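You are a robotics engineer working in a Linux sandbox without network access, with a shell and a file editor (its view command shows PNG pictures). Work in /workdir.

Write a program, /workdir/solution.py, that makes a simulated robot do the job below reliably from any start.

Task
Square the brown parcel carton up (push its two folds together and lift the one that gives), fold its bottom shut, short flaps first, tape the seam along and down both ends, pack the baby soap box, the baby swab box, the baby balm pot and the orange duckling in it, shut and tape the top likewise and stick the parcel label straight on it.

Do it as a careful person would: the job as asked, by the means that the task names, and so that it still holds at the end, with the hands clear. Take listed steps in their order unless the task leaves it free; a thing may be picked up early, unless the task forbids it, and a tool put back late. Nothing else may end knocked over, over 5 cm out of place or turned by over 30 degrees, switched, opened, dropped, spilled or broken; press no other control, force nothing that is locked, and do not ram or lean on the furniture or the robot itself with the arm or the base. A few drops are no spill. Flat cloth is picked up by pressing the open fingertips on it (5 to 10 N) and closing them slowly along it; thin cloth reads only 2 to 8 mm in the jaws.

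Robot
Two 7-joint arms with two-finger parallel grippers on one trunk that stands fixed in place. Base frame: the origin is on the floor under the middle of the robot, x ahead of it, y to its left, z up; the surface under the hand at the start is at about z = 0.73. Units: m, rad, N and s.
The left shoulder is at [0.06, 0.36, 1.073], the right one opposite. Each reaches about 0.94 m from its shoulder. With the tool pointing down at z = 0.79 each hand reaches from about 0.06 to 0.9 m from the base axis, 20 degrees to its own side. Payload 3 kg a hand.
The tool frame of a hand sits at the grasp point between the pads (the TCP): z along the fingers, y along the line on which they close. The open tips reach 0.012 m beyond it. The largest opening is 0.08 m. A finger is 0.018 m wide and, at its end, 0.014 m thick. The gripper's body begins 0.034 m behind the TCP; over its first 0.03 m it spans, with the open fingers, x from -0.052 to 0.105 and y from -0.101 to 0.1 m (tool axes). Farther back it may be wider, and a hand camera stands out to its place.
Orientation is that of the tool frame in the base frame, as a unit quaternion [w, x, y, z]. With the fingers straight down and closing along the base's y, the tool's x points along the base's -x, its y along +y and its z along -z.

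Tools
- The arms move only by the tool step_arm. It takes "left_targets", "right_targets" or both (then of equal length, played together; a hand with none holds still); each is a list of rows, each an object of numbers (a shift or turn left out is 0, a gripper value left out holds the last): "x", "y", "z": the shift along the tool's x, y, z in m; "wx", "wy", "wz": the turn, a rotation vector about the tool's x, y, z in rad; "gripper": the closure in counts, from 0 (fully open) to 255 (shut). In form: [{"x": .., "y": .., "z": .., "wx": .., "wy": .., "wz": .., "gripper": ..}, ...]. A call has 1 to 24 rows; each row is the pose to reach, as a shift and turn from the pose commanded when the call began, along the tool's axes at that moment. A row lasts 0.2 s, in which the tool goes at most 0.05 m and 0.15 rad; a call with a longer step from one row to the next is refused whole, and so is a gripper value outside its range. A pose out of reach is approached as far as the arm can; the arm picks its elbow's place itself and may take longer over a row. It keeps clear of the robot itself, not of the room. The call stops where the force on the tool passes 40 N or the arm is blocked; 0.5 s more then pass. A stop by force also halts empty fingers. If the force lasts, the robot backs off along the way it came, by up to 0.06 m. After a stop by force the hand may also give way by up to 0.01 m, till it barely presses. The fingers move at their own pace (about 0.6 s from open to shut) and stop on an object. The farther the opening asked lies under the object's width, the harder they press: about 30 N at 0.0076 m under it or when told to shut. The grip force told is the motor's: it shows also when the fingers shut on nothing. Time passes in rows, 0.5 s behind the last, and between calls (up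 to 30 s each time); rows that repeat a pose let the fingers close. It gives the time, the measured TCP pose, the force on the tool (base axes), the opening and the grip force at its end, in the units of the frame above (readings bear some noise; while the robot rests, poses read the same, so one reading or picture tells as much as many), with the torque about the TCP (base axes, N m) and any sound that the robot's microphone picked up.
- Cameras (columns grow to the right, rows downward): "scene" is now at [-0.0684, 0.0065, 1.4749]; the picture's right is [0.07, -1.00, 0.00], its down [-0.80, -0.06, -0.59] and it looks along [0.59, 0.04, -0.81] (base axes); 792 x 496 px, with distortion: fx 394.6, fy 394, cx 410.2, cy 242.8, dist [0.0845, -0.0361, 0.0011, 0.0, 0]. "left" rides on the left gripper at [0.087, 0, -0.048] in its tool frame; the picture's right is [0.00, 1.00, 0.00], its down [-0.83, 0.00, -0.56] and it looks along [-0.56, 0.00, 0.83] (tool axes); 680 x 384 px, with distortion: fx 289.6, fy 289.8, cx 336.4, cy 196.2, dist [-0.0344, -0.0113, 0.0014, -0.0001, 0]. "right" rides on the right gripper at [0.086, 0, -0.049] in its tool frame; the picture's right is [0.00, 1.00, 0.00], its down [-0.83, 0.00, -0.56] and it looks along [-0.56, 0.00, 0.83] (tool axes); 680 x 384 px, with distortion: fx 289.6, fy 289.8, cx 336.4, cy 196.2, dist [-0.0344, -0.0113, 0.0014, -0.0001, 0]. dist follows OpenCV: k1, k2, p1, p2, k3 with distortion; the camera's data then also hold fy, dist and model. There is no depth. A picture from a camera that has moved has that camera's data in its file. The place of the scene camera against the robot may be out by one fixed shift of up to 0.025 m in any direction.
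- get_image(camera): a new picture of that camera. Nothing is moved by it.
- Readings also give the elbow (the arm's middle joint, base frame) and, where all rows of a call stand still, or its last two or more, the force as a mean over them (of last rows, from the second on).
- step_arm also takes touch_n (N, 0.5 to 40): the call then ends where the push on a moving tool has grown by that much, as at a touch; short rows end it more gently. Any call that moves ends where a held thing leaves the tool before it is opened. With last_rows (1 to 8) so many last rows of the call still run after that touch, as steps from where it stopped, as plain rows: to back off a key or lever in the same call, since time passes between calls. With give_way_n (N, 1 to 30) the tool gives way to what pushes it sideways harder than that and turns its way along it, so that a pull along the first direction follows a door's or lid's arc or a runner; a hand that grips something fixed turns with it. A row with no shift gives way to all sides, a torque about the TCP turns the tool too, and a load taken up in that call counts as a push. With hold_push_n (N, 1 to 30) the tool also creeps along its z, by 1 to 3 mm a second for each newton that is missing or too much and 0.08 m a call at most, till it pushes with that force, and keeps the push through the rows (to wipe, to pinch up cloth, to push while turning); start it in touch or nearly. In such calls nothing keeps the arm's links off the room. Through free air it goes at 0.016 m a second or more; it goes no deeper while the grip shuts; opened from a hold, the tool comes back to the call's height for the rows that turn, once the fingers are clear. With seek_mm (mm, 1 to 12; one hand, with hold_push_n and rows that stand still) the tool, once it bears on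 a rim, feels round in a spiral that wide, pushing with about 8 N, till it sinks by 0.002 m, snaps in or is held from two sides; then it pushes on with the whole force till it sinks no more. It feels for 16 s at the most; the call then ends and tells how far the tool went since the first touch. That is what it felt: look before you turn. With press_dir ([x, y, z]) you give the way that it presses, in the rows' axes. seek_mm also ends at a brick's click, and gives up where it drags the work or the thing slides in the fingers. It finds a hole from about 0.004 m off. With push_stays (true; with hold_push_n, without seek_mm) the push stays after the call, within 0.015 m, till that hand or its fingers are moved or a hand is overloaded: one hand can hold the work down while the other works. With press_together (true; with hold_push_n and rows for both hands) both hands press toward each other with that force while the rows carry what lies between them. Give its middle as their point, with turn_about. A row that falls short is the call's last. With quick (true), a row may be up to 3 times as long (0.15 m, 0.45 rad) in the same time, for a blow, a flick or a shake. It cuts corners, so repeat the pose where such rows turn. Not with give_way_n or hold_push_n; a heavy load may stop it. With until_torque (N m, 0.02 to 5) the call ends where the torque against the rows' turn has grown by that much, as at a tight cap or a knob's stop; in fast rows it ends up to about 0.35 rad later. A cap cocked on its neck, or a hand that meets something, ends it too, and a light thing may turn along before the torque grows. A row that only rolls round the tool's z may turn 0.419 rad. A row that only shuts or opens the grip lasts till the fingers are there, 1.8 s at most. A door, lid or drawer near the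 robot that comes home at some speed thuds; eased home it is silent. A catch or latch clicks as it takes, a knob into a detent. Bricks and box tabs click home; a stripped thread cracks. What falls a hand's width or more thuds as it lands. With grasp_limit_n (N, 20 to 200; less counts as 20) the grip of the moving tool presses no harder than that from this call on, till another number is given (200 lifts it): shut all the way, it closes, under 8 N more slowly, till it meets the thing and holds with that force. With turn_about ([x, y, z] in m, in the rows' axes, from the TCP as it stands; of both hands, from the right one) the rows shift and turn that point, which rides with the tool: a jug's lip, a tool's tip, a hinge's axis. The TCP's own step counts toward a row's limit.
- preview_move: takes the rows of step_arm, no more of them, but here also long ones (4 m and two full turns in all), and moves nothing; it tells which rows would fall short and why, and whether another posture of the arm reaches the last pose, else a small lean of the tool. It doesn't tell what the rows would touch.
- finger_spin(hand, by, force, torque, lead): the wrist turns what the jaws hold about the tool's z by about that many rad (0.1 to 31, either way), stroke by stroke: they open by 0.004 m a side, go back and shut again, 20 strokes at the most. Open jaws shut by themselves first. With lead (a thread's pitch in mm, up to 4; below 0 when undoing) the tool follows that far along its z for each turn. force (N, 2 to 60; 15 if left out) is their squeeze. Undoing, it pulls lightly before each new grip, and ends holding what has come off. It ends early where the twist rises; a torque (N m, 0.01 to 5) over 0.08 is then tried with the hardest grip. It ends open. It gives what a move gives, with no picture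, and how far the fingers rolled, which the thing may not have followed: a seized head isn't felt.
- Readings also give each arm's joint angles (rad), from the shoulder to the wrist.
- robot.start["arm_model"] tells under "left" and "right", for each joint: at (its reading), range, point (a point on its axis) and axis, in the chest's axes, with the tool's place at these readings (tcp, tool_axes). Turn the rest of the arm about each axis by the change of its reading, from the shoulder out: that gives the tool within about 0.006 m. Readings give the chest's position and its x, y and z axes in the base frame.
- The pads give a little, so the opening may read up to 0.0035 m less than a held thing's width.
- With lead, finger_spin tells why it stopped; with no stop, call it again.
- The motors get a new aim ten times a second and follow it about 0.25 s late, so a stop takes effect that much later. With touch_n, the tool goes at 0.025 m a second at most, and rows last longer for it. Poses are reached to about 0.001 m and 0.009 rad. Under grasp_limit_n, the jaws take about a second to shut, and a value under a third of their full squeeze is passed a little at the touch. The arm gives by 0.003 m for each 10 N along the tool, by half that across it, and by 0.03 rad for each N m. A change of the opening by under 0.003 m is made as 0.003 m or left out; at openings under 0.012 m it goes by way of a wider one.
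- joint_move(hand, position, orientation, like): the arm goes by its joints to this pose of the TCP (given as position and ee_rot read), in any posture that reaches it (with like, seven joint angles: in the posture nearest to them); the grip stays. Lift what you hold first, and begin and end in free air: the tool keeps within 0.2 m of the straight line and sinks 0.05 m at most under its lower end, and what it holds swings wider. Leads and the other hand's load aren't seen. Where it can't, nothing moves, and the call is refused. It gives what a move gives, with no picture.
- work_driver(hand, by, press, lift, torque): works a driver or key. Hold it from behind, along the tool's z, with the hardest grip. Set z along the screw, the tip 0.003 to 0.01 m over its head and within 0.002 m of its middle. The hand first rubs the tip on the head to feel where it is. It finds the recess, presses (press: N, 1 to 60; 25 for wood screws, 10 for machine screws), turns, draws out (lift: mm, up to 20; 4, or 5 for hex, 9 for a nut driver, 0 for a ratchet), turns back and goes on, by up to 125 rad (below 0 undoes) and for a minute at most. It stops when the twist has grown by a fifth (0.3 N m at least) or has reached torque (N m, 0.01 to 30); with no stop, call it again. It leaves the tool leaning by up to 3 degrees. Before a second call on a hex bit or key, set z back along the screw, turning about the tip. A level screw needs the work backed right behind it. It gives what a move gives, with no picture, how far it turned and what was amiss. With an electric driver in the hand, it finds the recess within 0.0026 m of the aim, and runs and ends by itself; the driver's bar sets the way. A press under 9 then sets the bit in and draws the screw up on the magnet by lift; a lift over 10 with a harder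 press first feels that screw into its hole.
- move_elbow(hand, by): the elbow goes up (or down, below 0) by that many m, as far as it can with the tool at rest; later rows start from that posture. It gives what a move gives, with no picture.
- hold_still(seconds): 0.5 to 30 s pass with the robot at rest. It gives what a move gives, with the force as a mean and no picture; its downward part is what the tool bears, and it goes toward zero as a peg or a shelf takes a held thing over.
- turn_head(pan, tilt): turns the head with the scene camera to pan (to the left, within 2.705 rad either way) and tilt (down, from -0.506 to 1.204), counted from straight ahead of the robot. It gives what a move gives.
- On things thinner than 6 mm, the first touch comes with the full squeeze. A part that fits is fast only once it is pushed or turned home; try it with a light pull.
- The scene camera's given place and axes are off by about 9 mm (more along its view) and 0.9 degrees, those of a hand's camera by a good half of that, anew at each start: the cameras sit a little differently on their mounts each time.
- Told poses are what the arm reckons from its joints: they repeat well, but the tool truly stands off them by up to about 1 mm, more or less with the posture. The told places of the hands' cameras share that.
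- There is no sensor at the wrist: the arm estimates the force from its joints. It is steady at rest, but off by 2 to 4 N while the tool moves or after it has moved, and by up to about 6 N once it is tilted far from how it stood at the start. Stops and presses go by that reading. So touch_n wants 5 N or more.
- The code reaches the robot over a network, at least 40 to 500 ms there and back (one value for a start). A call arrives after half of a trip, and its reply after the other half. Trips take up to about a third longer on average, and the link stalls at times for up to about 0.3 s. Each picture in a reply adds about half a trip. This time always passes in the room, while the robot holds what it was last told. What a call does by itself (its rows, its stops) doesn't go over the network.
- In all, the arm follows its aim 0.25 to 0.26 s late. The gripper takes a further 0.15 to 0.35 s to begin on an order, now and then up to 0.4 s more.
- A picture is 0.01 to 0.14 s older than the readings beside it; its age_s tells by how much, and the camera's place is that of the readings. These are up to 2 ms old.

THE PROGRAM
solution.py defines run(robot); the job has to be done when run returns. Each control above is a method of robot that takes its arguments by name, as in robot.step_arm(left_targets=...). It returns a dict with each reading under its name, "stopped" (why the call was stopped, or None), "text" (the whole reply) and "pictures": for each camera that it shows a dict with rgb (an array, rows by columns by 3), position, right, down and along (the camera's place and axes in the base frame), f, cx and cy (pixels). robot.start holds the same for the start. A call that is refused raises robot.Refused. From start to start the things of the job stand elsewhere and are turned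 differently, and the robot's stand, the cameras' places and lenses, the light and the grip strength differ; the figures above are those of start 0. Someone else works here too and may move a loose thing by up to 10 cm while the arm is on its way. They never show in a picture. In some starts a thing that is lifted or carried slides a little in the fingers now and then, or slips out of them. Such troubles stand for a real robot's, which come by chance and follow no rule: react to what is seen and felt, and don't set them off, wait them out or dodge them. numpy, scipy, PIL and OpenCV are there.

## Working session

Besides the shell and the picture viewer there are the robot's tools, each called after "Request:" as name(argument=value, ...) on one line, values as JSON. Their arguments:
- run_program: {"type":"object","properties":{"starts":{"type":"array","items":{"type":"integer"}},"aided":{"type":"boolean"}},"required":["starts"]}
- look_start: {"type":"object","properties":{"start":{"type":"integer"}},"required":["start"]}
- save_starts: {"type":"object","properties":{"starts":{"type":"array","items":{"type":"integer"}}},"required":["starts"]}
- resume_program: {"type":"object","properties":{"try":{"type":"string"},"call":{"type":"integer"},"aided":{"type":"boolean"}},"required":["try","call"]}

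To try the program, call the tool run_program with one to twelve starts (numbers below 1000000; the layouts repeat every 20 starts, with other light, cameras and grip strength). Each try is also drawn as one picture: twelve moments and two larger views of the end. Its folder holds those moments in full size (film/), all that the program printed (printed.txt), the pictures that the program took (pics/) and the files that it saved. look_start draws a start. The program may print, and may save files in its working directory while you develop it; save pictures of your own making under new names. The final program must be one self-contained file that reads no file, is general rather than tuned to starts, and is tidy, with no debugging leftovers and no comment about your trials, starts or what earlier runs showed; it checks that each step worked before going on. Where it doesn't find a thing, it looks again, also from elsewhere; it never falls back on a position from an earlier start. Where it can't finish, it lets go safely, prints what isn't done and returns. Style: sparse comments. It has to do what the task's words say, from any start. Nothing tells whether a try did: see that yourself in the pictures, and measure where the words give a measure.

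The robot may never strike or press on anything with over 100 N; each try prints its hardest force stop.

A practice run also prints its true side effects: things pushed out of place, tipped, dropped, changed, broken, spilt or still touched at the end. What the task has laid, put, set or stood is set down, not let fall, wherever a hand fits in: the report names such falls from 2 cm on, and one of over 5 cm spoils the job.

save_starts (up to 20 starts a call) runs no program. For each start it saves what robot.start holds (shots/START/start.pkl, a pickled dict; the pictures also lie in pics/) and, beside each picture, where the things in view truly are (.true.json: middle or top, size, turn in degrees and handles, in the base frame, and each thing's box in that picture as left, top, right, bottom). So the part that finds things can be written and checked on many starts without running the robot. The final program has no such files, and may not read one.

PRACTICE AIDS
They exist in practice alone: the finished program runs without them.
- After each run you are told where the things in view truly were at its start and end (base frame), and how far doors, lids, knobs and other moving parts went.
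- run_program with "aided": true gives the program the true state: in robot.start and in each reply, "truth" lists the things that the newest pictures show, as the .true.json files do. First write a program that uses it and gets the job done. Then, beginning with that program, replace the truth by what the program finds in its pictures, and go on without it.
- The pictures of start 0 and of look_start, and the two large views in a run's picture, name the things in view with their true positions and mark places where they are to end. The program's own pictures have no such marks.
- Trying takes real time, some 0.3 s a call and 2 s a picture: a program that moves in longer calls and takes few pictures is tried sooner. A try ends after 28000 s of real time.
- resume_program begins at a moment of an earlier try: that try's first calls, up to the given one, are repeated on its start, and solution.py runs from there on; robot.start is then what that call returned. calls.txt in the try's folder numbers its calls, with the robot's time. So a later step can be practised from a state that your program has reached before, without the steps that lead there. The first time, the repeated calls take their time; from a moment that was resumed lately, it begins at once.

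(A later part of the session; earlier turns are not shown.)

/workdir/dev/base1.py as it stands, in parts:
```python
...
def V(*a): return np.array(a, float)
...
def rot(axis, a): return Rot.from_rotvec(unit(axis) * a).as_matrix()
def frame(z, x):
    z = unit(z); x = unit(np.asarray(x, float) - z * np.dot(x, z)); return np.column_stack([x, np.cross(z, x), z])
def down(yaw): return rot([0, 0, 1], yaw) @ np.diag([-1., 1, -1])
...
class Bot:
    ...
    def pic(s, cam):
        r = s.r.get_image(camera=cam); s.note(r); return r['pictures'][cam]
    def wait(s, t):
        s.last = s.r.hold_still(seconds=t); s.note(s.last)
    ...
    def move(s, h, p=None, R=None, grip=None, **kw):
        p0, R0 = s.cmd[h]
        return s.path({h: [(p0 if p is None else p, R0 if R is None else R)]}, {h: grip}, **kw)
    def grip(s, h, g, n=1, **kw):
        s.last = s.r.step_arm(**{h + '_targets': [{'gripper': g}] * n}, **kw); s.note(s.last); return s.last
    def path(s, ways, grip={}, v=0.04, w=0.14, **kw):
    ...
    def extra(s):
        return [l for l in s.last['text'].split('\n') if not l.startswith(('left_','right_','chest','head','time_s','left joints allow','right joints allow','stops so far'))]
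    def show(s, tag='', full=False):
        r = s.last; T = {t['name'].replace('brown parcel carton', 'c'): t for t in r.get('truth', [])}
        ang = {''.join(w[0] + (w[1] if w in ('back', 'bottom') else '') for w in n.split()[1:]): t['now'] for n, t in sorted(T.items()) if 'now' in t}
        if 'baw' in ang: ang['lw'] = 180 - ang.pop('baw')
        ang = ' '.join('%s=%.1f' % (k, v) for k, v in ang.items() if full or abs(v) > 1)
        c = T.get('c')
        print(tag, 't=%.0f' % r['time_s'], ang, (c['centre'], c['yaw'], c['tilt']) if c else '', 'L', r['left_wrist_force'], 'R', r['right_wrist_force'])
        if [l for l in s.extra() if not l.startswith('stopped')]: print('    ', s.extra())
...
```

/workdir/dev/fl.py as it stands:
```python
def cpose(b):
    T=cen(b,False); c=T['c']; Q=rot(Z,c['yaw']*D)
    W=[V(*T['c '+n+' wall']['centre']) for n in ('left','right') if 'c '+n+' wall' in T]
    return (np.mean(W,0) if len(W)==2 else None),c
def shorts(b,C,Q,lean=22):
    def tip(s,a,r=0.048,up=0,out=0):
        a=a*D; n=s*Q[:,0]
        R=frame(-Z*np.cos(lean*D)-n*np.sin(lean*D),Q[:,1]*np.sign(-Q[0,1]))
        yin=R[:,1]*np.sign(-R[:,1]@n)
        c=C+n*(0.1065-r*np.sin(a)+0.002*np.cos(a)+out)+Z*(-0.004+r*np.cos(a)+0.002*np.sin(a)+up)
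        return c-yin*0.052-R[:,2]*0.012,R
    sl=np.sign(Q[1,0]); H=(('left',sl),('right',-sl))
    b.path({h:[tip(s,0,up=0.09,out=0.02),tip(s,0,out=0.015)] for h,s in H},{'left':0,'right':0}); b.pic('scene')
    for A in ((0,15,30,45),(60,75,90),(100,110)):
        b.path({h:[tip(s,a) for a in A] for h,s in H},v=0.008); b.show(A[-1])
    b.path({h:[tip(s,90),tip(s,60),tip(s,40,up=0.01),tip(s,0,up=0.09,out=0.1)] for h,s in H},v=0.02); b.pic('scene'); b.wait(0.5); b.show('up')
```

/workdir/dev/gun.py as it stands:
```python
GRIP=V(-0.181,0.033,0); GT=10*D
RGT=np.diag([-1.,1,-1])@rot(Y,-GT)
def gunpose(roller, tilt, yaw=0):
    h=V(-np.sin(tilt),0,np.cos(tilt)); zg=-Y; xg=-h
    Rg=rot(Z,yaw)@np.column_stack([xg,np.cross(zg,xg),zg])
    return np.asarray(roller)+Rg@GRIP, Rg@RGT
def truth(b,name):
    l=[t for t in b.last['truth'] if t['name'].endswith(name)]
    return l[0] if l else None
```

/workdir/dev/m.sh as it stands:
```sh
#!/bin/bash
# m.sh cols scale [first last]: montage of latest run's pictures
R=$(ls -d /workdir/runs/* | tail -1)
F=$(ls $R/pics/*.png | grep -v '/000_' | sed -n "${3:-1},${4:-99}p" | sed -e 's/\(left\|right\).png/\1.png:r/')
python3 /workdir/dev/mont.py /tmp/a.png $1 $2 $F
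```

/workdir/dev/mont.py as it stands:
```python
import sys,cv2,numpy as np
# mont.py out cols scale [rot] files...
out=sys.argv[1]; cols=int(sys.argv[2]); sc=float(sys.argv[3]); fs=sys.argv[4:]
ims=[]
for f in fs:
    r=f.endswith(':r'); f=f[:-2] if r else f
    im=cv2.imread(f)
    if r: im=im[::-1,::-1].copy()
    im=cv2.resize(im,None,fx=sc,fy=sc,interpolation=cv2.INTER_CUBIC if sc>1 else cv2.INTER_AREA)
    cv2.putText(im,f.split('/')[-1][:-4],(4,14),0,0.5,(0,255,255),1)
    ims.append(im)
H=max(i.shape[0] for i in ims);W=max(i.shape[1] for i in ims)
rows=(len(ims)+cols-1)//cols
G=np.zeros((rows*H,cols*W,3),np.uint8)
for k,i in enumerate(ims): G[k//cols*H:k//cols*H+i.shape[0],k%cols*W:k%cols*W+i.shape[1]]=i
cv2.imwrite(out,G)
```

View /tmp/a.png

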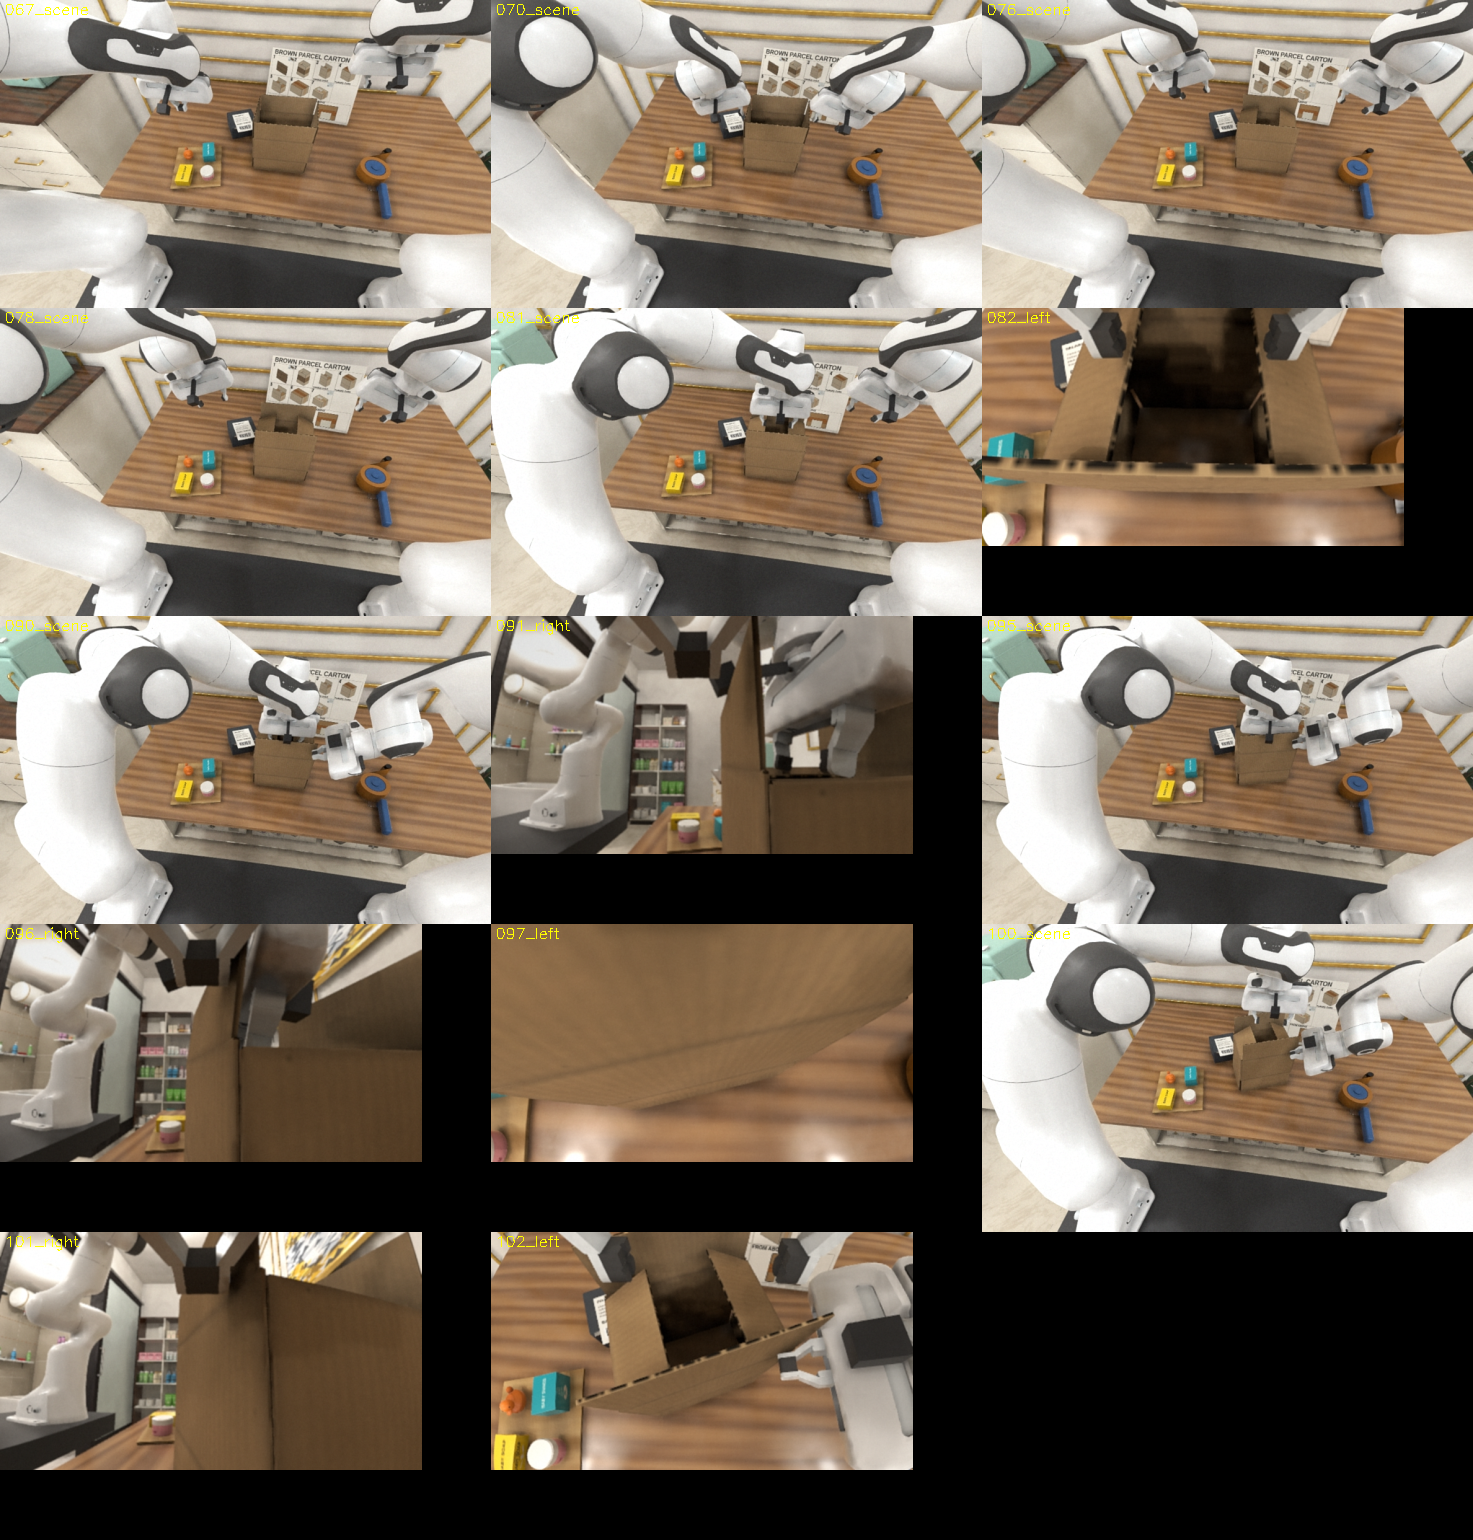

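```bash
cd /workdir; sed -n 66,72p runs/028_start19/calls.txt; cat > dev/e12.py <<'E'
def run(robot):
    b = Bot(robot); C=V(0.552,-0.030,0.9165); Q=rot(Z,-90*D)
    RA=down(0)@rot(Y,12*D)
    def A(z,dx=-0.006,R=RA): return C+V(dx,0,z)-R[:,2]*0.012,R
    def P(a,back=0,r=0.058,io=18*D):
        a=a*D; rh=V(np.sin(a),0,np.cos(a))
        R=frame(Y*np.cos(io)-rh*np.sin(io),-rh)
        return C+V(-0.0765,-0.096-back,0)+r*rh,R
    b.path({'right':[(V(0.5,-0.3,1.05),down(90*D)),P(0,0.06),P(0,0.03)]},{'right':160}); b.pic('scene'); b.pic('right')
    b.path({'right':[P(0)]},v=0.01); b.grip('right',255,2); b.show('pinch'); print(b.last['right_opening'])
    for a in ((5,10),(15,20),(25,30),(35,40),(45,50)):
        b.path({'right':[P(x) for x in a]},w=0.06); b.show(a[-1]); print(b.last['right_opening'],b.last['right_wrist_torque'])
    b.pic('scene'); b.pic('right')
    b.path({'left':[A(0.04,0.008),A(0.09,0.015)]},v=0.02); b.show('A out')
    b.path({'right':[P(x) for x in (55,60,65,70)]},w=0.06); b.show(70); print(b.last['right_opening'],b.last['right_wrist_torque'])
    R0=down(0)
    b.path({'left':[A(0.06,-0.036,R0),A(0.018,-0.036,R0)]},v=0.015); b.show('A on')
    b.grip('right',225,2); b.path({'right':[P(70,0.04)]},v=0.01); b.show('B out')
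    b.path({'left':[A(0.004,-0.033,R0)]},v=0.005); b.show('A down')
    for z in (0.001,-0.002):
        b.path({'left':[A(z,-0.033,R0)]},v=0.005); b.show(z)
    RB=frame(V(0,np.sin(70*D),-np.cos(70*D)),-Z)
    def B(a,r=0.06,out=0,back=0):
        a=a*D
        return C+V(0.076-r*np.sin(a)+0.016*np.cos(a)+out,-0.085-back,r*np.cos(a)+0.006*np.sin(a))-RB[:,2]*0.012,RB
    b.path({'right':[P(70,0.06),B(0,out=0.02,back=0.06),B(0,out=0.015)]},{'right':255}); b.pic('scene'); b.pic('right')
    for a in ((0,10,20),(30,40),(50,60),(70,80,90)):
        b.path({'right':[B(x) for x in a]},v=0.008); b.show(a[-1])
    b.pic('scene'); b.pic('right'); b.pic('left')
E
cat dev/base1.py dev/sq.py dev/fl.py dev/e12.py > solution.py
```

```text
66 131.0 s step_arm
67 132.2 s step_arm
68 133.1 s step_arm
69 138.5 s step_arm
70 138.8 s get_image
71 139.2 s get_image
72 141.4 s step_arm
```

Request:
resume_program(try="028_start19", call=68, aided=true)

```text
start 19: the program ran to its end; ended at 177 s after 30 calls; force stops 0; side effects: pc carton back bottom is still touched; pc carton front bottom is still touched; picture: runs/029_start19/film.png
truly, at the start (base frame, m): brown parcel carton middle [0.496, -0.112, 0.732], turned 0.0 degrees; baby soap box middle [0.394, 0.339, 0.754], turned 5.0 degrees; brown parcel carton inside top [0.496, -0.162, 0.808], turned 0.0 degrees; baby swab box middle [0.516, 0.272, 0.759], turned 15.0 degrees; baby balm pot middle [0.411, 0.252, 0.758], turned -79.0 degrees; orange duckling middle [0.5, 0.359, 0.761], turned -149.0 degrees; parcel label middle [0.673, 0.147, 0.805], turned -67.0 degrees; brown parcel carton left bottom flap middle [0.466, -0.202, 0.738], turned to 0.0 degrees (shut 90.0, open 0.0); brown parcel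 carton left wall middle [0.465, -0.112, 0.738], turned to 2.0 degrees (shut 90.0, open 0.0); brown parcel carton front bottom flap middle [0.496, -0.206, 0.732], turned to 0.0 degrees (shut 90.0, open 0.0); brown parcel carton back bottom flap middle [0.646, -0.206, 0.741], turned to 0.0 degrees (shut 90.0, open 0.0); brown parcel carton back wall middle [0.645, -0.112, 0.741], turned to 178.0 degrees (shut 90.0, open 0.0); brown parcel carton left top flap middle [0.465, -0.022, 0.738], turned to 0.0 degrees (shut 90.0, open 0.0); gift board middle [0.457, 0.307, 0.734], turned -79.0 degrees; brown parcel carton front top flap middle [0.495, -0.018, 0.732], turned to 0.0 degrees (shut 90.0, open 0.0); blue tape gun middle [0.467, -0.401, 0.759], turned -7.0 degrees
truly, at the end (base frame, m): brown parcel carton middle [0.474, -0.028, 0.861], turned -94.0 degrees; baby soap box middle [0.394, 0.339, 0.754], turned 5.0 degrees; brown parcel carton inside top [0.551, -0.033, 0.911], turned -94.0 degrees; baby swab box middle [0.516, 0.272, 0.759], turned 15.0 degrees; baby balm pot middle [0.411, 0.252, 0.758], turned -79.0 degrees; orange duckling middle [0.5, 0.359, 0.761], turned -149.0 degrees; parcel label middle [0.673, 0.147, 0.805], turned -67.0 degrees; brown parcel carton front bottom flap middle [0.512, -0.031, 0.917], turned to 90.3 degrees (shut 90.0, open 0.0); brown parcel carton right bottom flap middle [0.546, -0.101, 0.913], turned to 90.0 degrees (shut 90.0, open 0.0); brown parcel carton back bottom flap middle [0.589, -0.035, 0.917], turned to 90.3 degrees (shut 90.0, open 0.0); brown parcel carton right wall middle [0.544, -0.14, 0.861], turned to 90.2 degrees (shut 90.0, open 0.0); brown parcel carton left bottom flap middle [0.556, 0.036, 0.913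], turned to 90.0 degrees (shut 90.0, open 0.0); brown parcel carton back wall middle [0.628, -0.038, 0.861], turned to 89.8 degrees (shut 90.0, open 0.0); brown parcel carton left wall middle [0.558, 0.074, 0.861], turned to 90.2 degrees (shut 90.0, open 0.0); brown parcel carton right top flap middle [0.544, -0.139, 0.772], turned to 0.9 degrees (shut 90.0, open 0.0); brown parcel carton front top flap middle [0.474, -0.028, 0.768], turned to -0.1 degrees (shut 90.0, open 0.0)
truly, parts that move: brown parcel carton left bottom flap turns from 90 (shut) to 0 (open) degrees: 0 at the start, 0 to 118 on the way, 90 at the end; brown parcel carton left wall turns from 90 (shut) to 0 (open) degrees: 2 at the start, 2 to 90.2 on the way, 90.2 at the end; brown parcel carton front bottom flap turns from 90 (shut) to 0 (open) degrees: 0 at the start, 0 to 90.3 on the way, 90.3 at the end; brown parcel carton back bottom flap turns from 90 (shut) to 0 (open) degrees: 0 at the start, -1 to 90.3 on the way, 90.3 at the end; brown parcel carton back wall turns from 90 (shut) to 0 (open) degrees: 178 at the start, 89.8 to 178 on the way, 89.8 at the end; brown parcel carton left top flap turns from 90 (shut) to 0 (open) degrees: 0 at the start, -1.3 to 0 on the way, -1.3 at the end; brown parcel carton front top flap turns from 90 (shut) to 0 (open) degrees: 0 at the start, -0.1 to 1.4 on the way, -0.1 at the end; brown parcel carton right bottom flap turns from 90 (shut) to 0 (open) degrees: 0 at the start, 0 to 119 on the way, 90 at the end
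pinch t=142 lbof=94.8 lw=88.7 rbof=94.6 rw=88.7 ([0.476, -0.029, 0.861], -90.0, 90) L [1.5, -2.0, 0.8] R [0.3, 1.0, 6.4]
0.0032
10 t=144 fbof=9.6 lbof=94.8 lw=88.4 rbof=94.8 rw=88.4 ([0.476, -0.029, 0.862], -90.0, 90) L [1.8, -2.3, 0.8] R [-1.2, 0.7, 4.8]
0.0032 [-0.69, -0.18, 0.4]
20 t=145 batf=1.1 fbof=18.8 lbof=94.7 lw=88.4 rbof=94.6 rw=88.4 ([0.477, -0.029, 0.862], -90.0, 90) L [2.2, -2.0, 1.1] R [-2.3, 1.8, 7.5]
0.0035 [-0.95, -0.33, 0.43]
30 t=147 batf=1.4 fbof=29.2 lbof=94.6 lw=88.2 rbof=94.5 rw=88.2 ([0.477, -0.029, 0.861], -90.0, 90) L [2.2, -2.0, 1.3] R [-2.3, 1.9, 8.3]
0.0035 [-0.85, -0.27, 0.53]
40 t=148 batf=1.4 fbof=39.2 lbof=94.6 lw=88.1 rbof=94.5 rw=88.1 ([0.477, -0.029, 0.861], -90.0, 90) L [1.8, -1.3, 1.7] R [-0.8, 1.6, 8.9]
0.0035 [-0.82, -0.31, 0.47]
50 t=150 batf=1.3 fbof=49.6 lbof=94.7 lw=88.2 rbof=94.6 rw=88.2 ([0.477, -0.029, 0.861], -90.0, 90) L [1.2, -1.2, 2.1] R [-0.5, 2.8, 11.1]
0.0032 [-0.86, -0.31, 0.53]
A out t=153 fbof=49.7 lbof=88.2 lw=88.3 rbof=85.6 rw=88.3 ([0.477, -0.029, 0.861], -90.0, 90) L [2.2, -1.0, -1.5] R [-0.3, 2.8, 11.3]
70 t=156 fbof=69.8 lbof=89.1 lw=88.1 rbof=87.7 rw=88.1 ([0.478, -0.029, 0.862], -90.0, 90) L [2.2, -1.8, -1.0] R [0.5, 1.2, 10.3]
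0.0032 [-0.83, -0.25, 0.45]
A on t=158 fbof=70.5 lbof=89.1 lw=88.1 rbof=87.8 rw=88.1 ([0.478, -0.029, 0.861], -90.0, 90) L [-1.5, 0.1, 4.5] R [1.1, 0.8, 7.8]
B out t=161 fbof=71.2 lbof=89.1 lw=88.1 rbof=87.9 rw=88.1 ([0.478, -0.03, 0.861], -90.0, 90) L [0.0, -2.1, 3.5] R [0.4, 2.8, 5.7]
A down t=162 fbof=87.8 lbof=89.6 lw=88.1 rbof=89.5 rw=88.1 ([0.478, -0.03, 0.861], -90.0, 90) L [-0.7, 1.1, 1.7] R [0.4, 2.7, 5.6]
0.001 t=163 fbof=90.0 lbof=89.7 lw=88.2 rbof=89.7 rw=88.2 ([0.478, -0.03, 0.861], -90.0, 90) L [-0.5, 1.0, 3.6] R [0.4, 2.7, 5.6]
-0.002 t=164 fbof=90.2 lbof=89.9 lw=88.2 rbof=89.9 rw=88.2 ([0.478, -0.03, 0.861], -90.0, 90) L [-0.4, 2.3, 8.4] R [0.4, 2.7, 5.6]
20 t=170 babof=19.0 fbof=90.3 lbof=90.0 ltf=-1.3 lw=88.2 rbof=90.0 rw=88.2 ([0.477, -0.03, 0.861], -90.0, 90) L [-5.9, 2.0, 10.1] R [10.3, -0.7, 4.1]
40 t=172 babof=36.4 fbof=90.3 ftf=1.1 lbof=90.0 lw=90.1 rbof=90.0 rw=90.1 ([0.473, -0.028, 0.861], -94.0, 90) L [-6.2, 2.2, 9.4] R [11.3, 1.9, 5.2]
60 t=174 babof=61.5 fbof=90.3 ftf=1.2 lbof=90.0 lw=90.1 rbof=90.0 rw=90.2 ([0.472, -0.028, 0.861], -94.0, 90) L [-6.2, 1.3, 8.6] R [8.5, 1.1, 8.4]
90 t=176 babof=90.3 fbof=90.3 lbof=90.0 lw=90.2 rbof=90.0 rw=90.2 ([0.474, -0.028, 0.861], -94.0, 90) L [-0.8, -0.7, 7.2] R [3.7, 0.9, 16.6]
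```

```bash
cd /workdir; cat $(ls -d runs/* | tail -1)/printed.txt | cut -c1-330 | head -14; bash dev/m.sh 3 0.62
```

```text
pinch t=142 lbof=94.8 lw=88.7 rbof=94.6 rw=88.7 ([0.476, -0.029, 0.861], -90.0, 90) L [1.5, -2.0, 0.8] R [0.3, 1.0, 6.4]
0.0032
10 t=144 fbof=9.6 lbof=94.8 lw=88.4 rbof=94.8 rw=88.4 ([0.476, -0.029, 0.862], -90.0, 90) L [1.8, -2.3, 0.8] R [-1.2, 0.7, 4.8]
0.0032 [-0.69, -0.18, 0.4]
20 t=145 batf=1.1 fbof=18.8 lbof=94.7 lw=88.4 rbof=94.6 rw=88.4 ([0.477, -0.029, 0.862], -90.0, 90) L [2.2, -2.0, 1.1] R [-2.3, 1.8, 7.5]
0.0035 [-0.95, -0.33, 0.43]
30 t=147 batf=1.4 fbof=29.2 lbof=94.6 lw=88.2 rbof=94.5 rw=88.2 ([0.477, -0.029, 0.861], -90.0, 90) L [2.2, -2.0, 1.3] R [-2.3, 1.9, 8.3]
0.0035 [-0.85, -0.27, 0.53]
40 t=148 batf=1.4 fbof=39.2 lbof=94.6 lw=88.1 rbof=94.5 rw=88.1 ([0.477, -0.029, 0.861], -90.0, 90) L [1.8, -1.3, 1.7] R [-0.8, 1.6, 8.9]
0.0035 [-0.82, -0.31, 0.47]
50 t=150 batf=1.3 fbof=49.6 lbof=94.7 lw=88.2 rbof=94.6 rw=88.2 ([0.477, -0.029, 0.861], -90.0, 90) L [1.2, -1.2, 2.1] R [-0.5, 2.8, 11.1]
0.0032 [-0.86, -0.31, 0.53]
A out t=153 fbof=49.7 lbof=88.2 lw=88.3 rbof=85.6 rw=88.3 ([0.477, -0.029, 0.861], -90.0, 90) L [2.2, -1.0, -1.5] R [-0.3, 2.8, 11.3]
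70 t=156 fbof=69.8 lbof=89.1 lw=88.1 rbof=87.7 rw=88.1 ([0.478, -0.029, 0.862], -90.0, 90) L [2.2, -1.8, -1.0] R [0.5, 1.2, 10.3]
```

View /tmp/a.png

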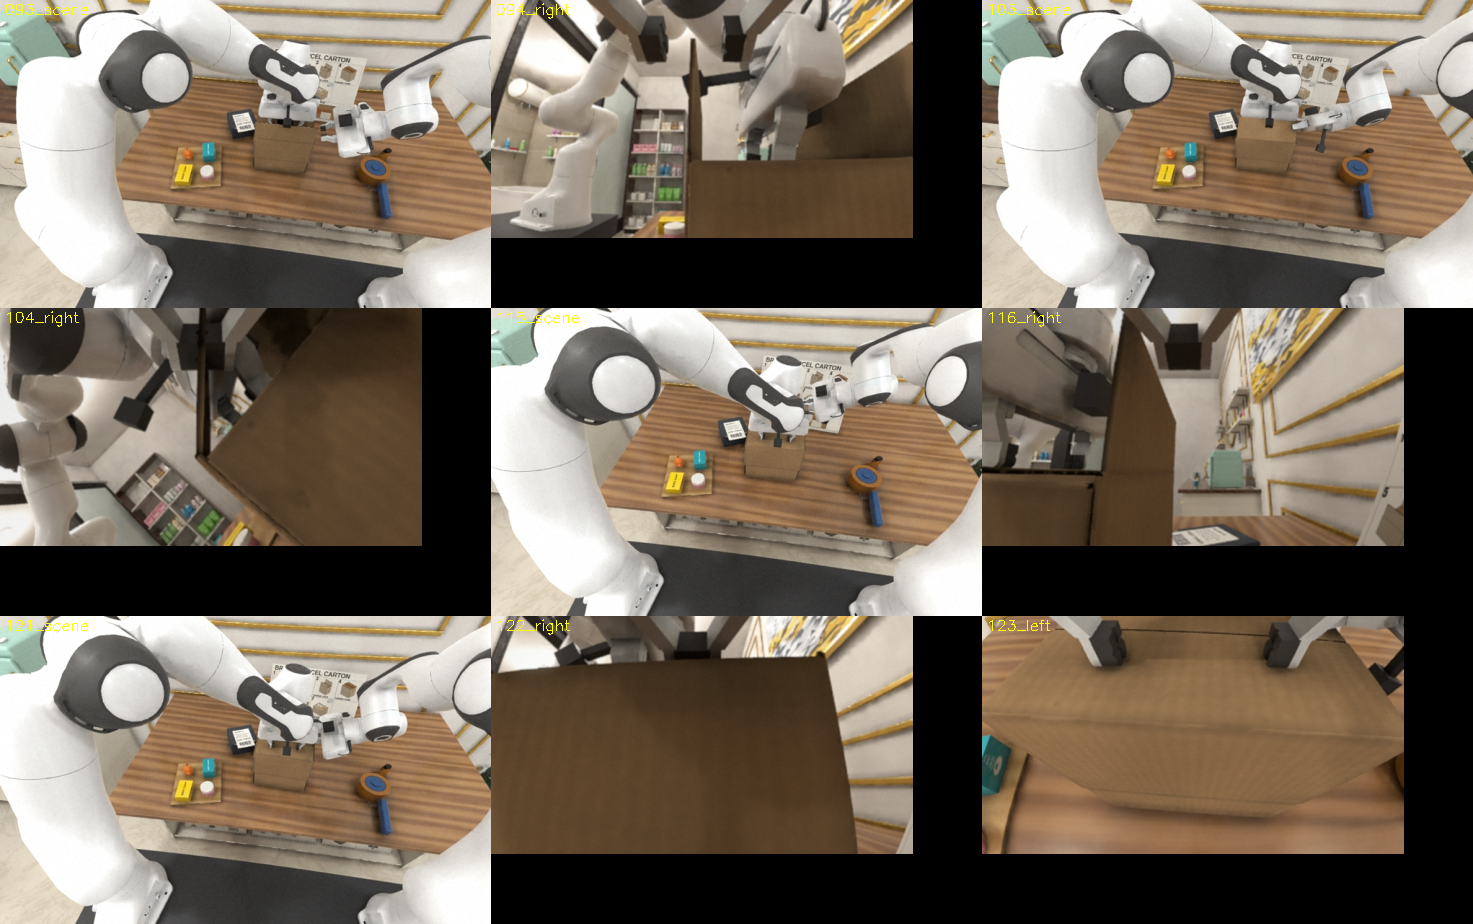

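```bash
cd /workdir; cat > dev/e13.py <<'E'
def run(robot):
    b = Bot(robot); C=V(0.551,-0.033,0.9185); Q=rot(Z,-94*D); az=-94*D
    p,R=b.cmd['right']
    b.path({'right':[(p+V(0,0,0.004),R),(p+V(-0.022,0,0.004),R),(p+V(-0.022,0,0.001),R)]},v=0.005); b.show('B')
    RA=Q@frame(V(np.sin(30*D),0,-np.cos(30*D)),-X)
    def A(z): return C+Q@V(-0.065,0,z+0.004)-RA[:,2]*0.012,RA
    p,R=b.cmd['left']
    b.path({'left':[(p+V(0,0,0.03),R),(p+V(0,0.08,0.05),R),A(0.05),A(0.005)]}); b.path({'left':[A(-0.006)]},v=0.005); b.show('A')
    p,R=b.cmd['right']
    b.path({'right':[(p+V(0,-0.06,0.03),R),(V(0.5,-0.35,1.0),down(60*D))]},{'right':0}); b.show('B off')
    c=V(0.467,-0.401,0.759); yaw=-7*D; Rg=rot(Z,yaw)
    roller=c+Rg@V(0.141,-0.05,0)
    p=roller+Rg@GRIP; R=Rg@RGT
    b.move('right',p+V(0,0,0.12),R)
    b.move('right',p,R,v=0.03)
    b.grip('right',255,2); print(b.last['right_opening'],b.last['right_grip_force'])
    b.move('right',p+V(0,0,0.15),R,v=0.01)
    def G(x,z,t=0): return gunpose(C+Q@V(x,0,z),t*D,az)
    b.move('right',*G(0.2,0.0),v=0.02,w=0.07); b.wait(0.5)
    def sh(t): 
        g=truth(b,'gun'); print(t,b.last['right_wrist_force'],b.last['right_wrist_torque'],b.last['right_opening'],b.last['left_wrist_force'],b.extra(), truth(b,'carton')['centre'],g and g['centre'])
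    b.pic('scene');b.pic('right'); b.pic('left'); b.wait(0.5); sh('up'); print(b.last['right_joint angles'], G(0.2,0)[0], b.last['truth'])
E
cat dev/base1.py dev/sq.py dev/fl.py dev/gun.py dev/e13.py > solution.py; tail -2 runs/029_start19/calls.txt
```

```text
97 176.2 s get_image
98 176.7 s get_image
```

Request:
resume_program(try="029_start19", call=98, aided=true)

```text
start 19: the program ran to its end; ended at 213 s after 15 calls; force stops 0; side effects: pc carton back bottom is still touched; pc carton front bottom is still touched; pc gun is still touched; picture: runs/030_start19/film.png
truly, at the start (base frame, m): brown parcel carton middle [0.496, -0.112, 0.732], turned 0.0 degrees; baby soap box middle [0.394, 0.339, 0.754], turned 5.0 degrees; brown parcel carton inside top [0.496, -0.162, 0.808], turned 0.0 degrees; baby swab box middle [0.516, 0.272, 0.759], turned 15.0 degrees; baby balm pot middle [0.411, 0.252, 0.758], turned -79.0 degrees; orange duckling middle [0.5, 0.359, 0.761], turned -149.0 degrees; parcel label middle [0.673, 0.147, 0.805], turned -67.0 degrees; brown parcel carton left bottom flap middle [0.466, -0.202, 0.738], turned to 0.0 degrees (shut 90.0, open 0.0); brown parcel carton left wall middle [0.465, -0.112, 0.738], turned to 2.0 degrees (shut 90.0, open 0.0); brown parcel carton front bottom flap middle [0.496, -0.206, 0.732], turned to 0.0 degrees (shut 90.0, open 0.0); brown parcel carton back bottom flap middle [0.646, -0.206, 0.741], turned to 0.0 degrees (shut 90.0, open 0.0); brown parcel carton back wall middle [0.645, -0.112, 0.741], turned to 178.0 degrees (shut 90.0, open 0.0); brown parcel carton left top flap middle [0.465, -0.022, 0.738], turned to 0.0 degrees (shut 90.0, open 0.0); gift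 board middle [0.457, 0.307, 0.734], turned -79.0 degrees; brown parcel carton front top flap middle [0.495, -0.018, 0.732], turned to 0.0 degrees (shut 90.0, open 0.0); blue tape gun middle [0.467, -0.401, 0.759], turned -7.0 degrees
truly, at the end (base frame, m): brown parcel carton middle [0.476, -0.028, 0.861], turned -94.0 degrees; baby soap box middle [0.394, 0.339, 0.754], turned 5.0 degrees; brown parcel carton inside top [0.553, -0.033, 0.911], turned -94.0 degrees; baby swab box middle [0.516, 0.272, 0.759], turned 15.0 degrees; baby balm pot middle [0.411, 0.252, 0.758], turned -79.0 degrees; orange duckling middle [0.5, 0.359, 0.761], turned -149.0 degrees; parcel label middle [0.673, 0.147, 0.805], turned -67.0 degrees; brown parcel carton left bottom flap middle [0.558, 0.035, 0.913], turned to 90.0 degrees (shut 90.0, open 0.0); blue tape gun middle [0.538, -0.282, 1.057], turned -7.0 degrees; brown parcel carton left wall middle [0.56, 0.074, 0.861], turned to 90.2 degrees (shut 90.0, open 0.0); brown parcel carton back bottom flap middle [0.591, -0.035, 0.917], turned to 90.3 degrees (shut 90.0, open 0.0); brown parcel carton front bottom flap middle [0.514, -0.031, 0.917], turned to 90.3 degrees (shut 90.0, open 0.0); brown parcel carton back wall middle [0.63, -0.038, 0.861], turned to 89.8 degrees (shut 90.0, open 0.0); brown parcel carton right bottom flap middle [0.548, -0.101, 0.913], turned to 90.0 degrees (shut 90.0, open 0.0); brown parcel carton left top flap middle [0.56, 0.074, 0.771], turned to -1.3 degrees (shut 90.0, open 0.0); brown parcel carton right wall middle [0.546, -0.14, 0.861], turned to 90.2 degrees (shut 90.0, open 0.0)
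truly, parts that move: brown parcel carton left bottom flap turns from 90 (shut) to 0 (open) degrees: 0 at the start, 0 to 94.9 on the way, 90 at the end; brown parcel carton left wall turns from 90 (shut) to 0 (open) degrees: 2 at the start, 2 to 90.2 on the way, 90.2 at the end; brown parcel carton front bottom flap turns from 90 (shut) to 0 (open) degrees: 0 at the start, 0 to 90.3 on the way, 90.3 at the end; brown parcel carton back bottom flap turns from 90 (shut) to 0 (open) degrees: 0 at the start, -0.7 to 90.3 on the way, 90.3 at the end; brown parcel carton back wall turns from 90 (shut) to 0 (open) degrees: 178 at the start, 89.8 to 178 on the way, 89.8 at the end; brown parcel carton left top flap turns from 90 (shut) to 0 (open) degrees: 0 at the start, -1.3 to 0 on the way, -1.3 at the end; brown parcel carton front top flap turns from 90 (shut) to 0 (open) degrees: 0 at the start, -1.5 to 1.3 on the way, -1.5 at the end; brown parcel carton right bottom flap turns from 90 (shut) to 0 (open) degrees: 94.2 at the start, 85.6 to 94.9 on the way, 90 at the end
me': 'baby swab box', 'centre': [0.516, 0.272, 0.759], 'size': [0.074, 0.048, 0.042], 'yaw': 15.0, 'tilt': 0, 'foot_top_z': [0.738, 0.78]}, {'name': 'baby balm pot', 'centre': [0.411, 0.252, 0.758], 'size': [0.051, 0.051, 0.04], 'yaw': -79.0, 'tilt': 0, 'foot_top_z': [0.738, 0.778]}, {'name': 'orange duckling', 'centre': [0.5, 0.359, 0.761], 'size': [0.051, 0.04, 0.047], 'yaw': -149.0, 'tilt': 0, 'foot_top_z': [0.738, 0.785]}, {'name': 'parcel label', 'centre': [0.673, 0.147, 0.805], 'size': [0.076, 0.114, 0.0], 'yaw': -67.0, 'tilt': 0, 'foot_top_z': [0.804, 0.806]}, {'name': 'brown parcel carton left bottom flap', 'centre': [0.558, 0.035, 0.913], 'handles': [[0.58, 0.004, 0.913]], 'moves': 'turns', 'axis':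 [1.0, -0.06, 0.0], 'pivot': [0.56, 0.074, 0.913], 'now': 90.0, 'shut_open': [90.0, 0.0]}, {'name': 'blue tape gun', 'centre': [0.538, -0.282, 1.057], 'size': [0.307, 0.125, 0.058], 'yaw': -7.0, 'tilt': 97, 'foot_top_z': [0.9, 1.213], 'handles': [[0.527, -0.263, 1.149]]}, {'name': 'brown parcel carton left wall', 'centre': [0.56, 0.074, 0.861], 'moves': 'turns', 'axis': [0.0, 0.0, 1.0], 'pivot': [0.635, 0.067, 0.861], 'now': 90.2, 'shut_open': [90.0, 0.0]}, {'name': 'brown parcel carton back bottom flap', 'centre': [0.591, -0.035, 0.917], 'handles': [[0.559, -0.067, 0.917]], 'moves': 'turns', 'axis': [-0.07, -1.0, 0.0], 'pivot': [0.63, -0.038, 0.917], 'now': 90.3, 'shut_open': [90.0, 0.0]}, {'name': 'brown parcel carton front bottom flap', 'centre': [0.514, -0.031, 0.917], 'handles': [[0.546, 0.001, 0.917]], 'moves': 'turns', 'axis': [0.07, 1.0, 0.0], 'pivot': [0.476, -0.028, 0.917], 'now': 90.3, 'shut_open': [90.0, 0.0]}, {'name': 'brown parcel carton back wall', 'centre': [0.63, -0.038, 0.861], 'moves': 'turns', 'axis': [0.0, 0.0, 1.0], 'pivot': [0.62, -0.143, 0.861], 'now': 89.8, 'shut_open': [90.0, 0.0]}, {'name': 'brown parcel carton right bottom flap', 'centre': [0.548, -0.101, 0.913], 'handles': [[0.526, -0.07, 0.913]], 'moves': 'turns', 'axis': [-1.0, 0.06, 0.0], 'pivot': [0.546, -0.14, 0.913], 'now': 90.0, 'shut_open': [90.0, 0.0]}, {'name': 'brown parcel carton left top flap', 'centre': [0.56, 0.074, 0.771], 'handles': [[0.56, 0.075, 0.742]], 'moves': 'turns', 'axis': [-1.0, 0.06, 0.0], 'pivot': [0.56, 0.074, 0.81], 'now': -1.3, 'shut_open': [90.0, 0.0]}, {'name': 'brown parcel carton right wall', 'centre': [0.546, -0.14, 0.861], 'moves': 'turns', 'axis': [0.0, 0.0, 1.0], 'pivot': [0.471, -0.133, 0.861], 'now': 90.2, 'shut_open': [90.0, 0.0]}]
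```

```bash
cd /workdir; cat $(ls -d runs/* | tail -1)/printed.txt | cut -c1-330 | head -14; bash dev/m.sh 2 1
```

```text
B t=179 babof=90.3 fbof=90.3 lbof=90.0 lw=90.2 rbof=90.0 rw=90.2 ([0.474, -0.028, 0.861], -94.0, 90) L [-0.3, -0.8, 7.4] R [1.3, 1.0, 11.9]
A t=185 babof=90.3 fbof=90.3 lbof=90.0 ltf=-1.3 lw=90.2 rbof=90.0 rw=90.2 ([0.475, -0.028, 0.861], -94.0, 90) L [-2.7, 0.4, 23.5] R [4.0, 1.3, 11.6]
B off t=188 babof=90.3 fbof=90.3 ftf=-1.5 lbof=90.0 ltf=-1.3 lw=90.2 rbof=90.0 rw=90.2 ([0.476, -0.028, 0.861], -94.0, 90) L [0.2, -0.3, 23.0] R [0.2, -0.6, 0.7]
0.0221 26.7
up [3.8, 2.1, -3.8] [-0.03, 0.3, -0.2] 0.0221 [-0.7, -0.6, 23.1] [] [0.476, -0.028, 0.861] [0.538, -0.282, 1.057]
[-0.967, -1.218, 1.382, 2.609, 2.857, 0.356, 1.436] [ 0.5347 -0.2654  1.0995] [{'name': 'brown parcel carton', 'centre': [0.476, -0.028, 0.861], 'size': [0.21, 0.111, 0.004], 'yaw': -94.0, 'tilt': 90, 'foot_top_z': [0.806, 0.917]}, {'name': 'baby soap box', 'centre': [0.394, 0.339, 0.754], 'size': [0.08, 0.052, 0.032], 'yaw': 5.
```

View /tmp/a.png

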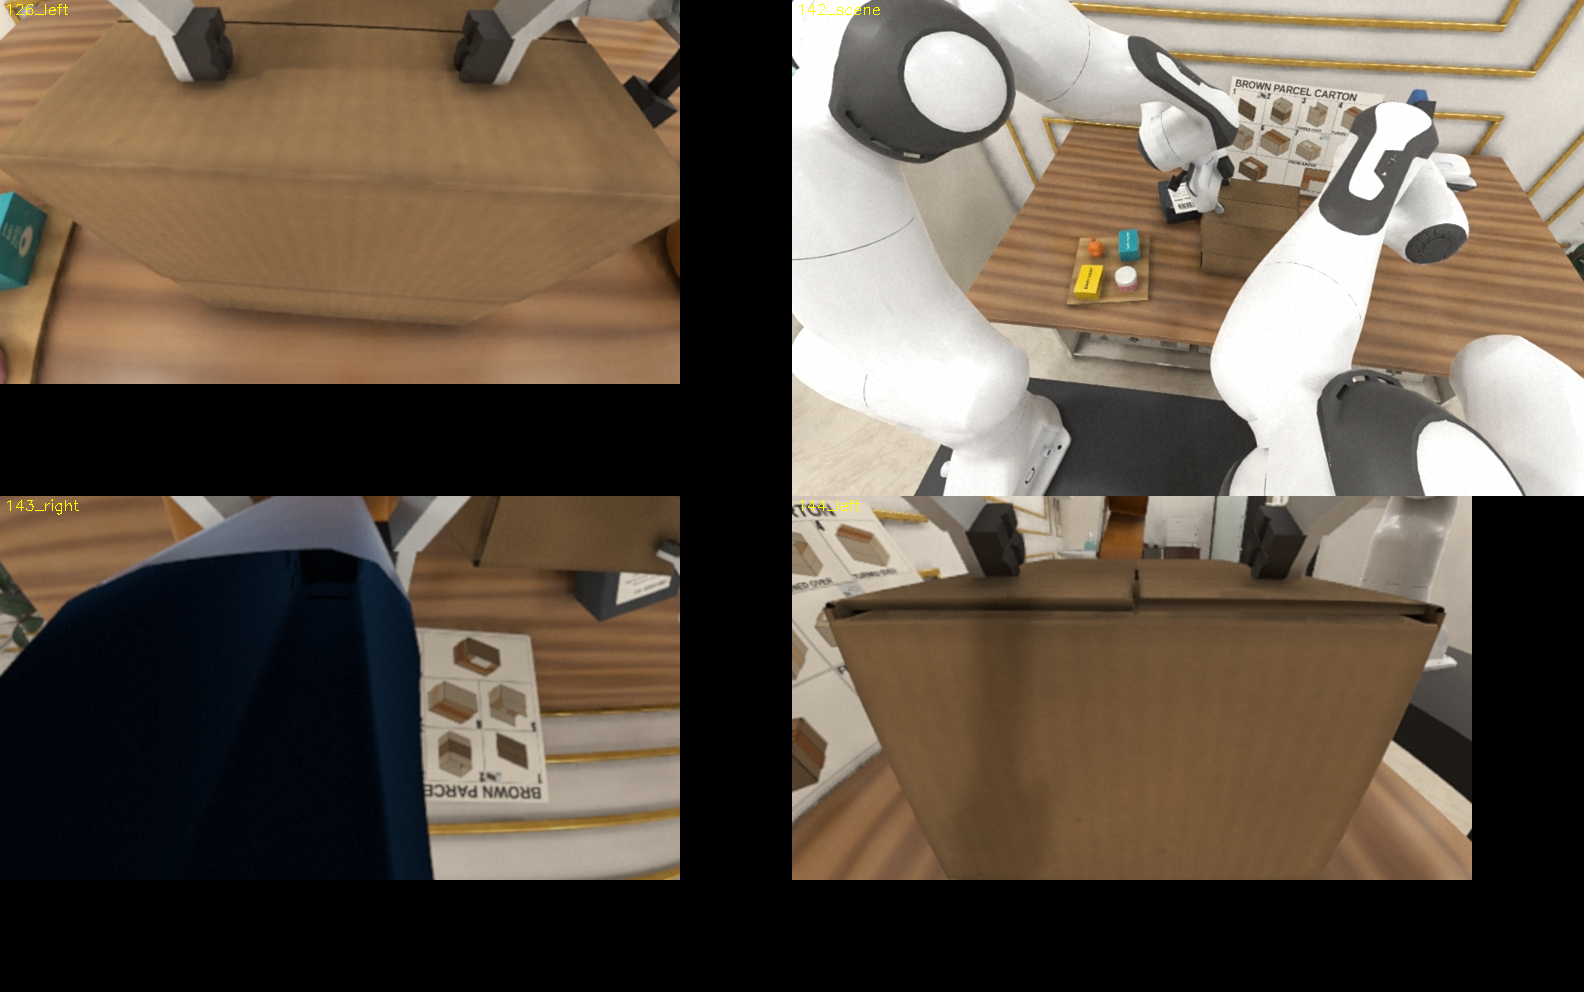

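```bash
cd /workdir; cat > dev/e14.py <<'E'
RGT=np.diag([-1.,1,-1])@rot(Y,-17*D)
def run(robot):
    b = Bot(robot); C=V(0.553,-0.033,0.9185); Q=rot(Z,-94*D); az=-94*D
    def G(x,z,t=0): return gunpose(C+Q@V(x,0,z),t*D,az)
    def sh(t): 
        g=truth(b,'gun'); c=truth(b,'carton')
        print(t,b.last['right_wrist_force'],b.last['right_wrist_torque'],b.last['right_opening'],b.last['left_wrist_force'],b.extra(), c and c['centre'],g and (g['centre'],g['tilt']))
    b.pic('scene'); b.pic('left')
    b.move('right',*G(0.15,-0.05,-5),v=0.02); b.wait(0.5); sh('near')
    for x in (0.128,0.124,0.121,0.118,0.115,0.112,0.109):
        b.move('right',*G(x,-0.05,-5),v=0.005); sh(x)
    for z in (-0.045,-0.04,-0.03,-0.02,-0.01,0):
        b.move('right',*G(x,z,-5),v=0.005); sh(z)
    for x,z in ((0.107,0.006),(0.10,0.01),(0.09,0.01),(0.08,0.01),(0.06,0.01),(0.04,0.01),(0.02,0.01)):
        b.move('right',*G(x,z,-5),v=0.005); sh((x,z))
    b.pic('scene'); b.pic('left'); b.pic('right')
E
cat dev/base1.py dev/sq.py dev/fl.py dev/gun.py dev/e14.py > solution.py; tail -1 runs/030_start19/calls.txt
```

```text
113 212.9 s hold_still
```

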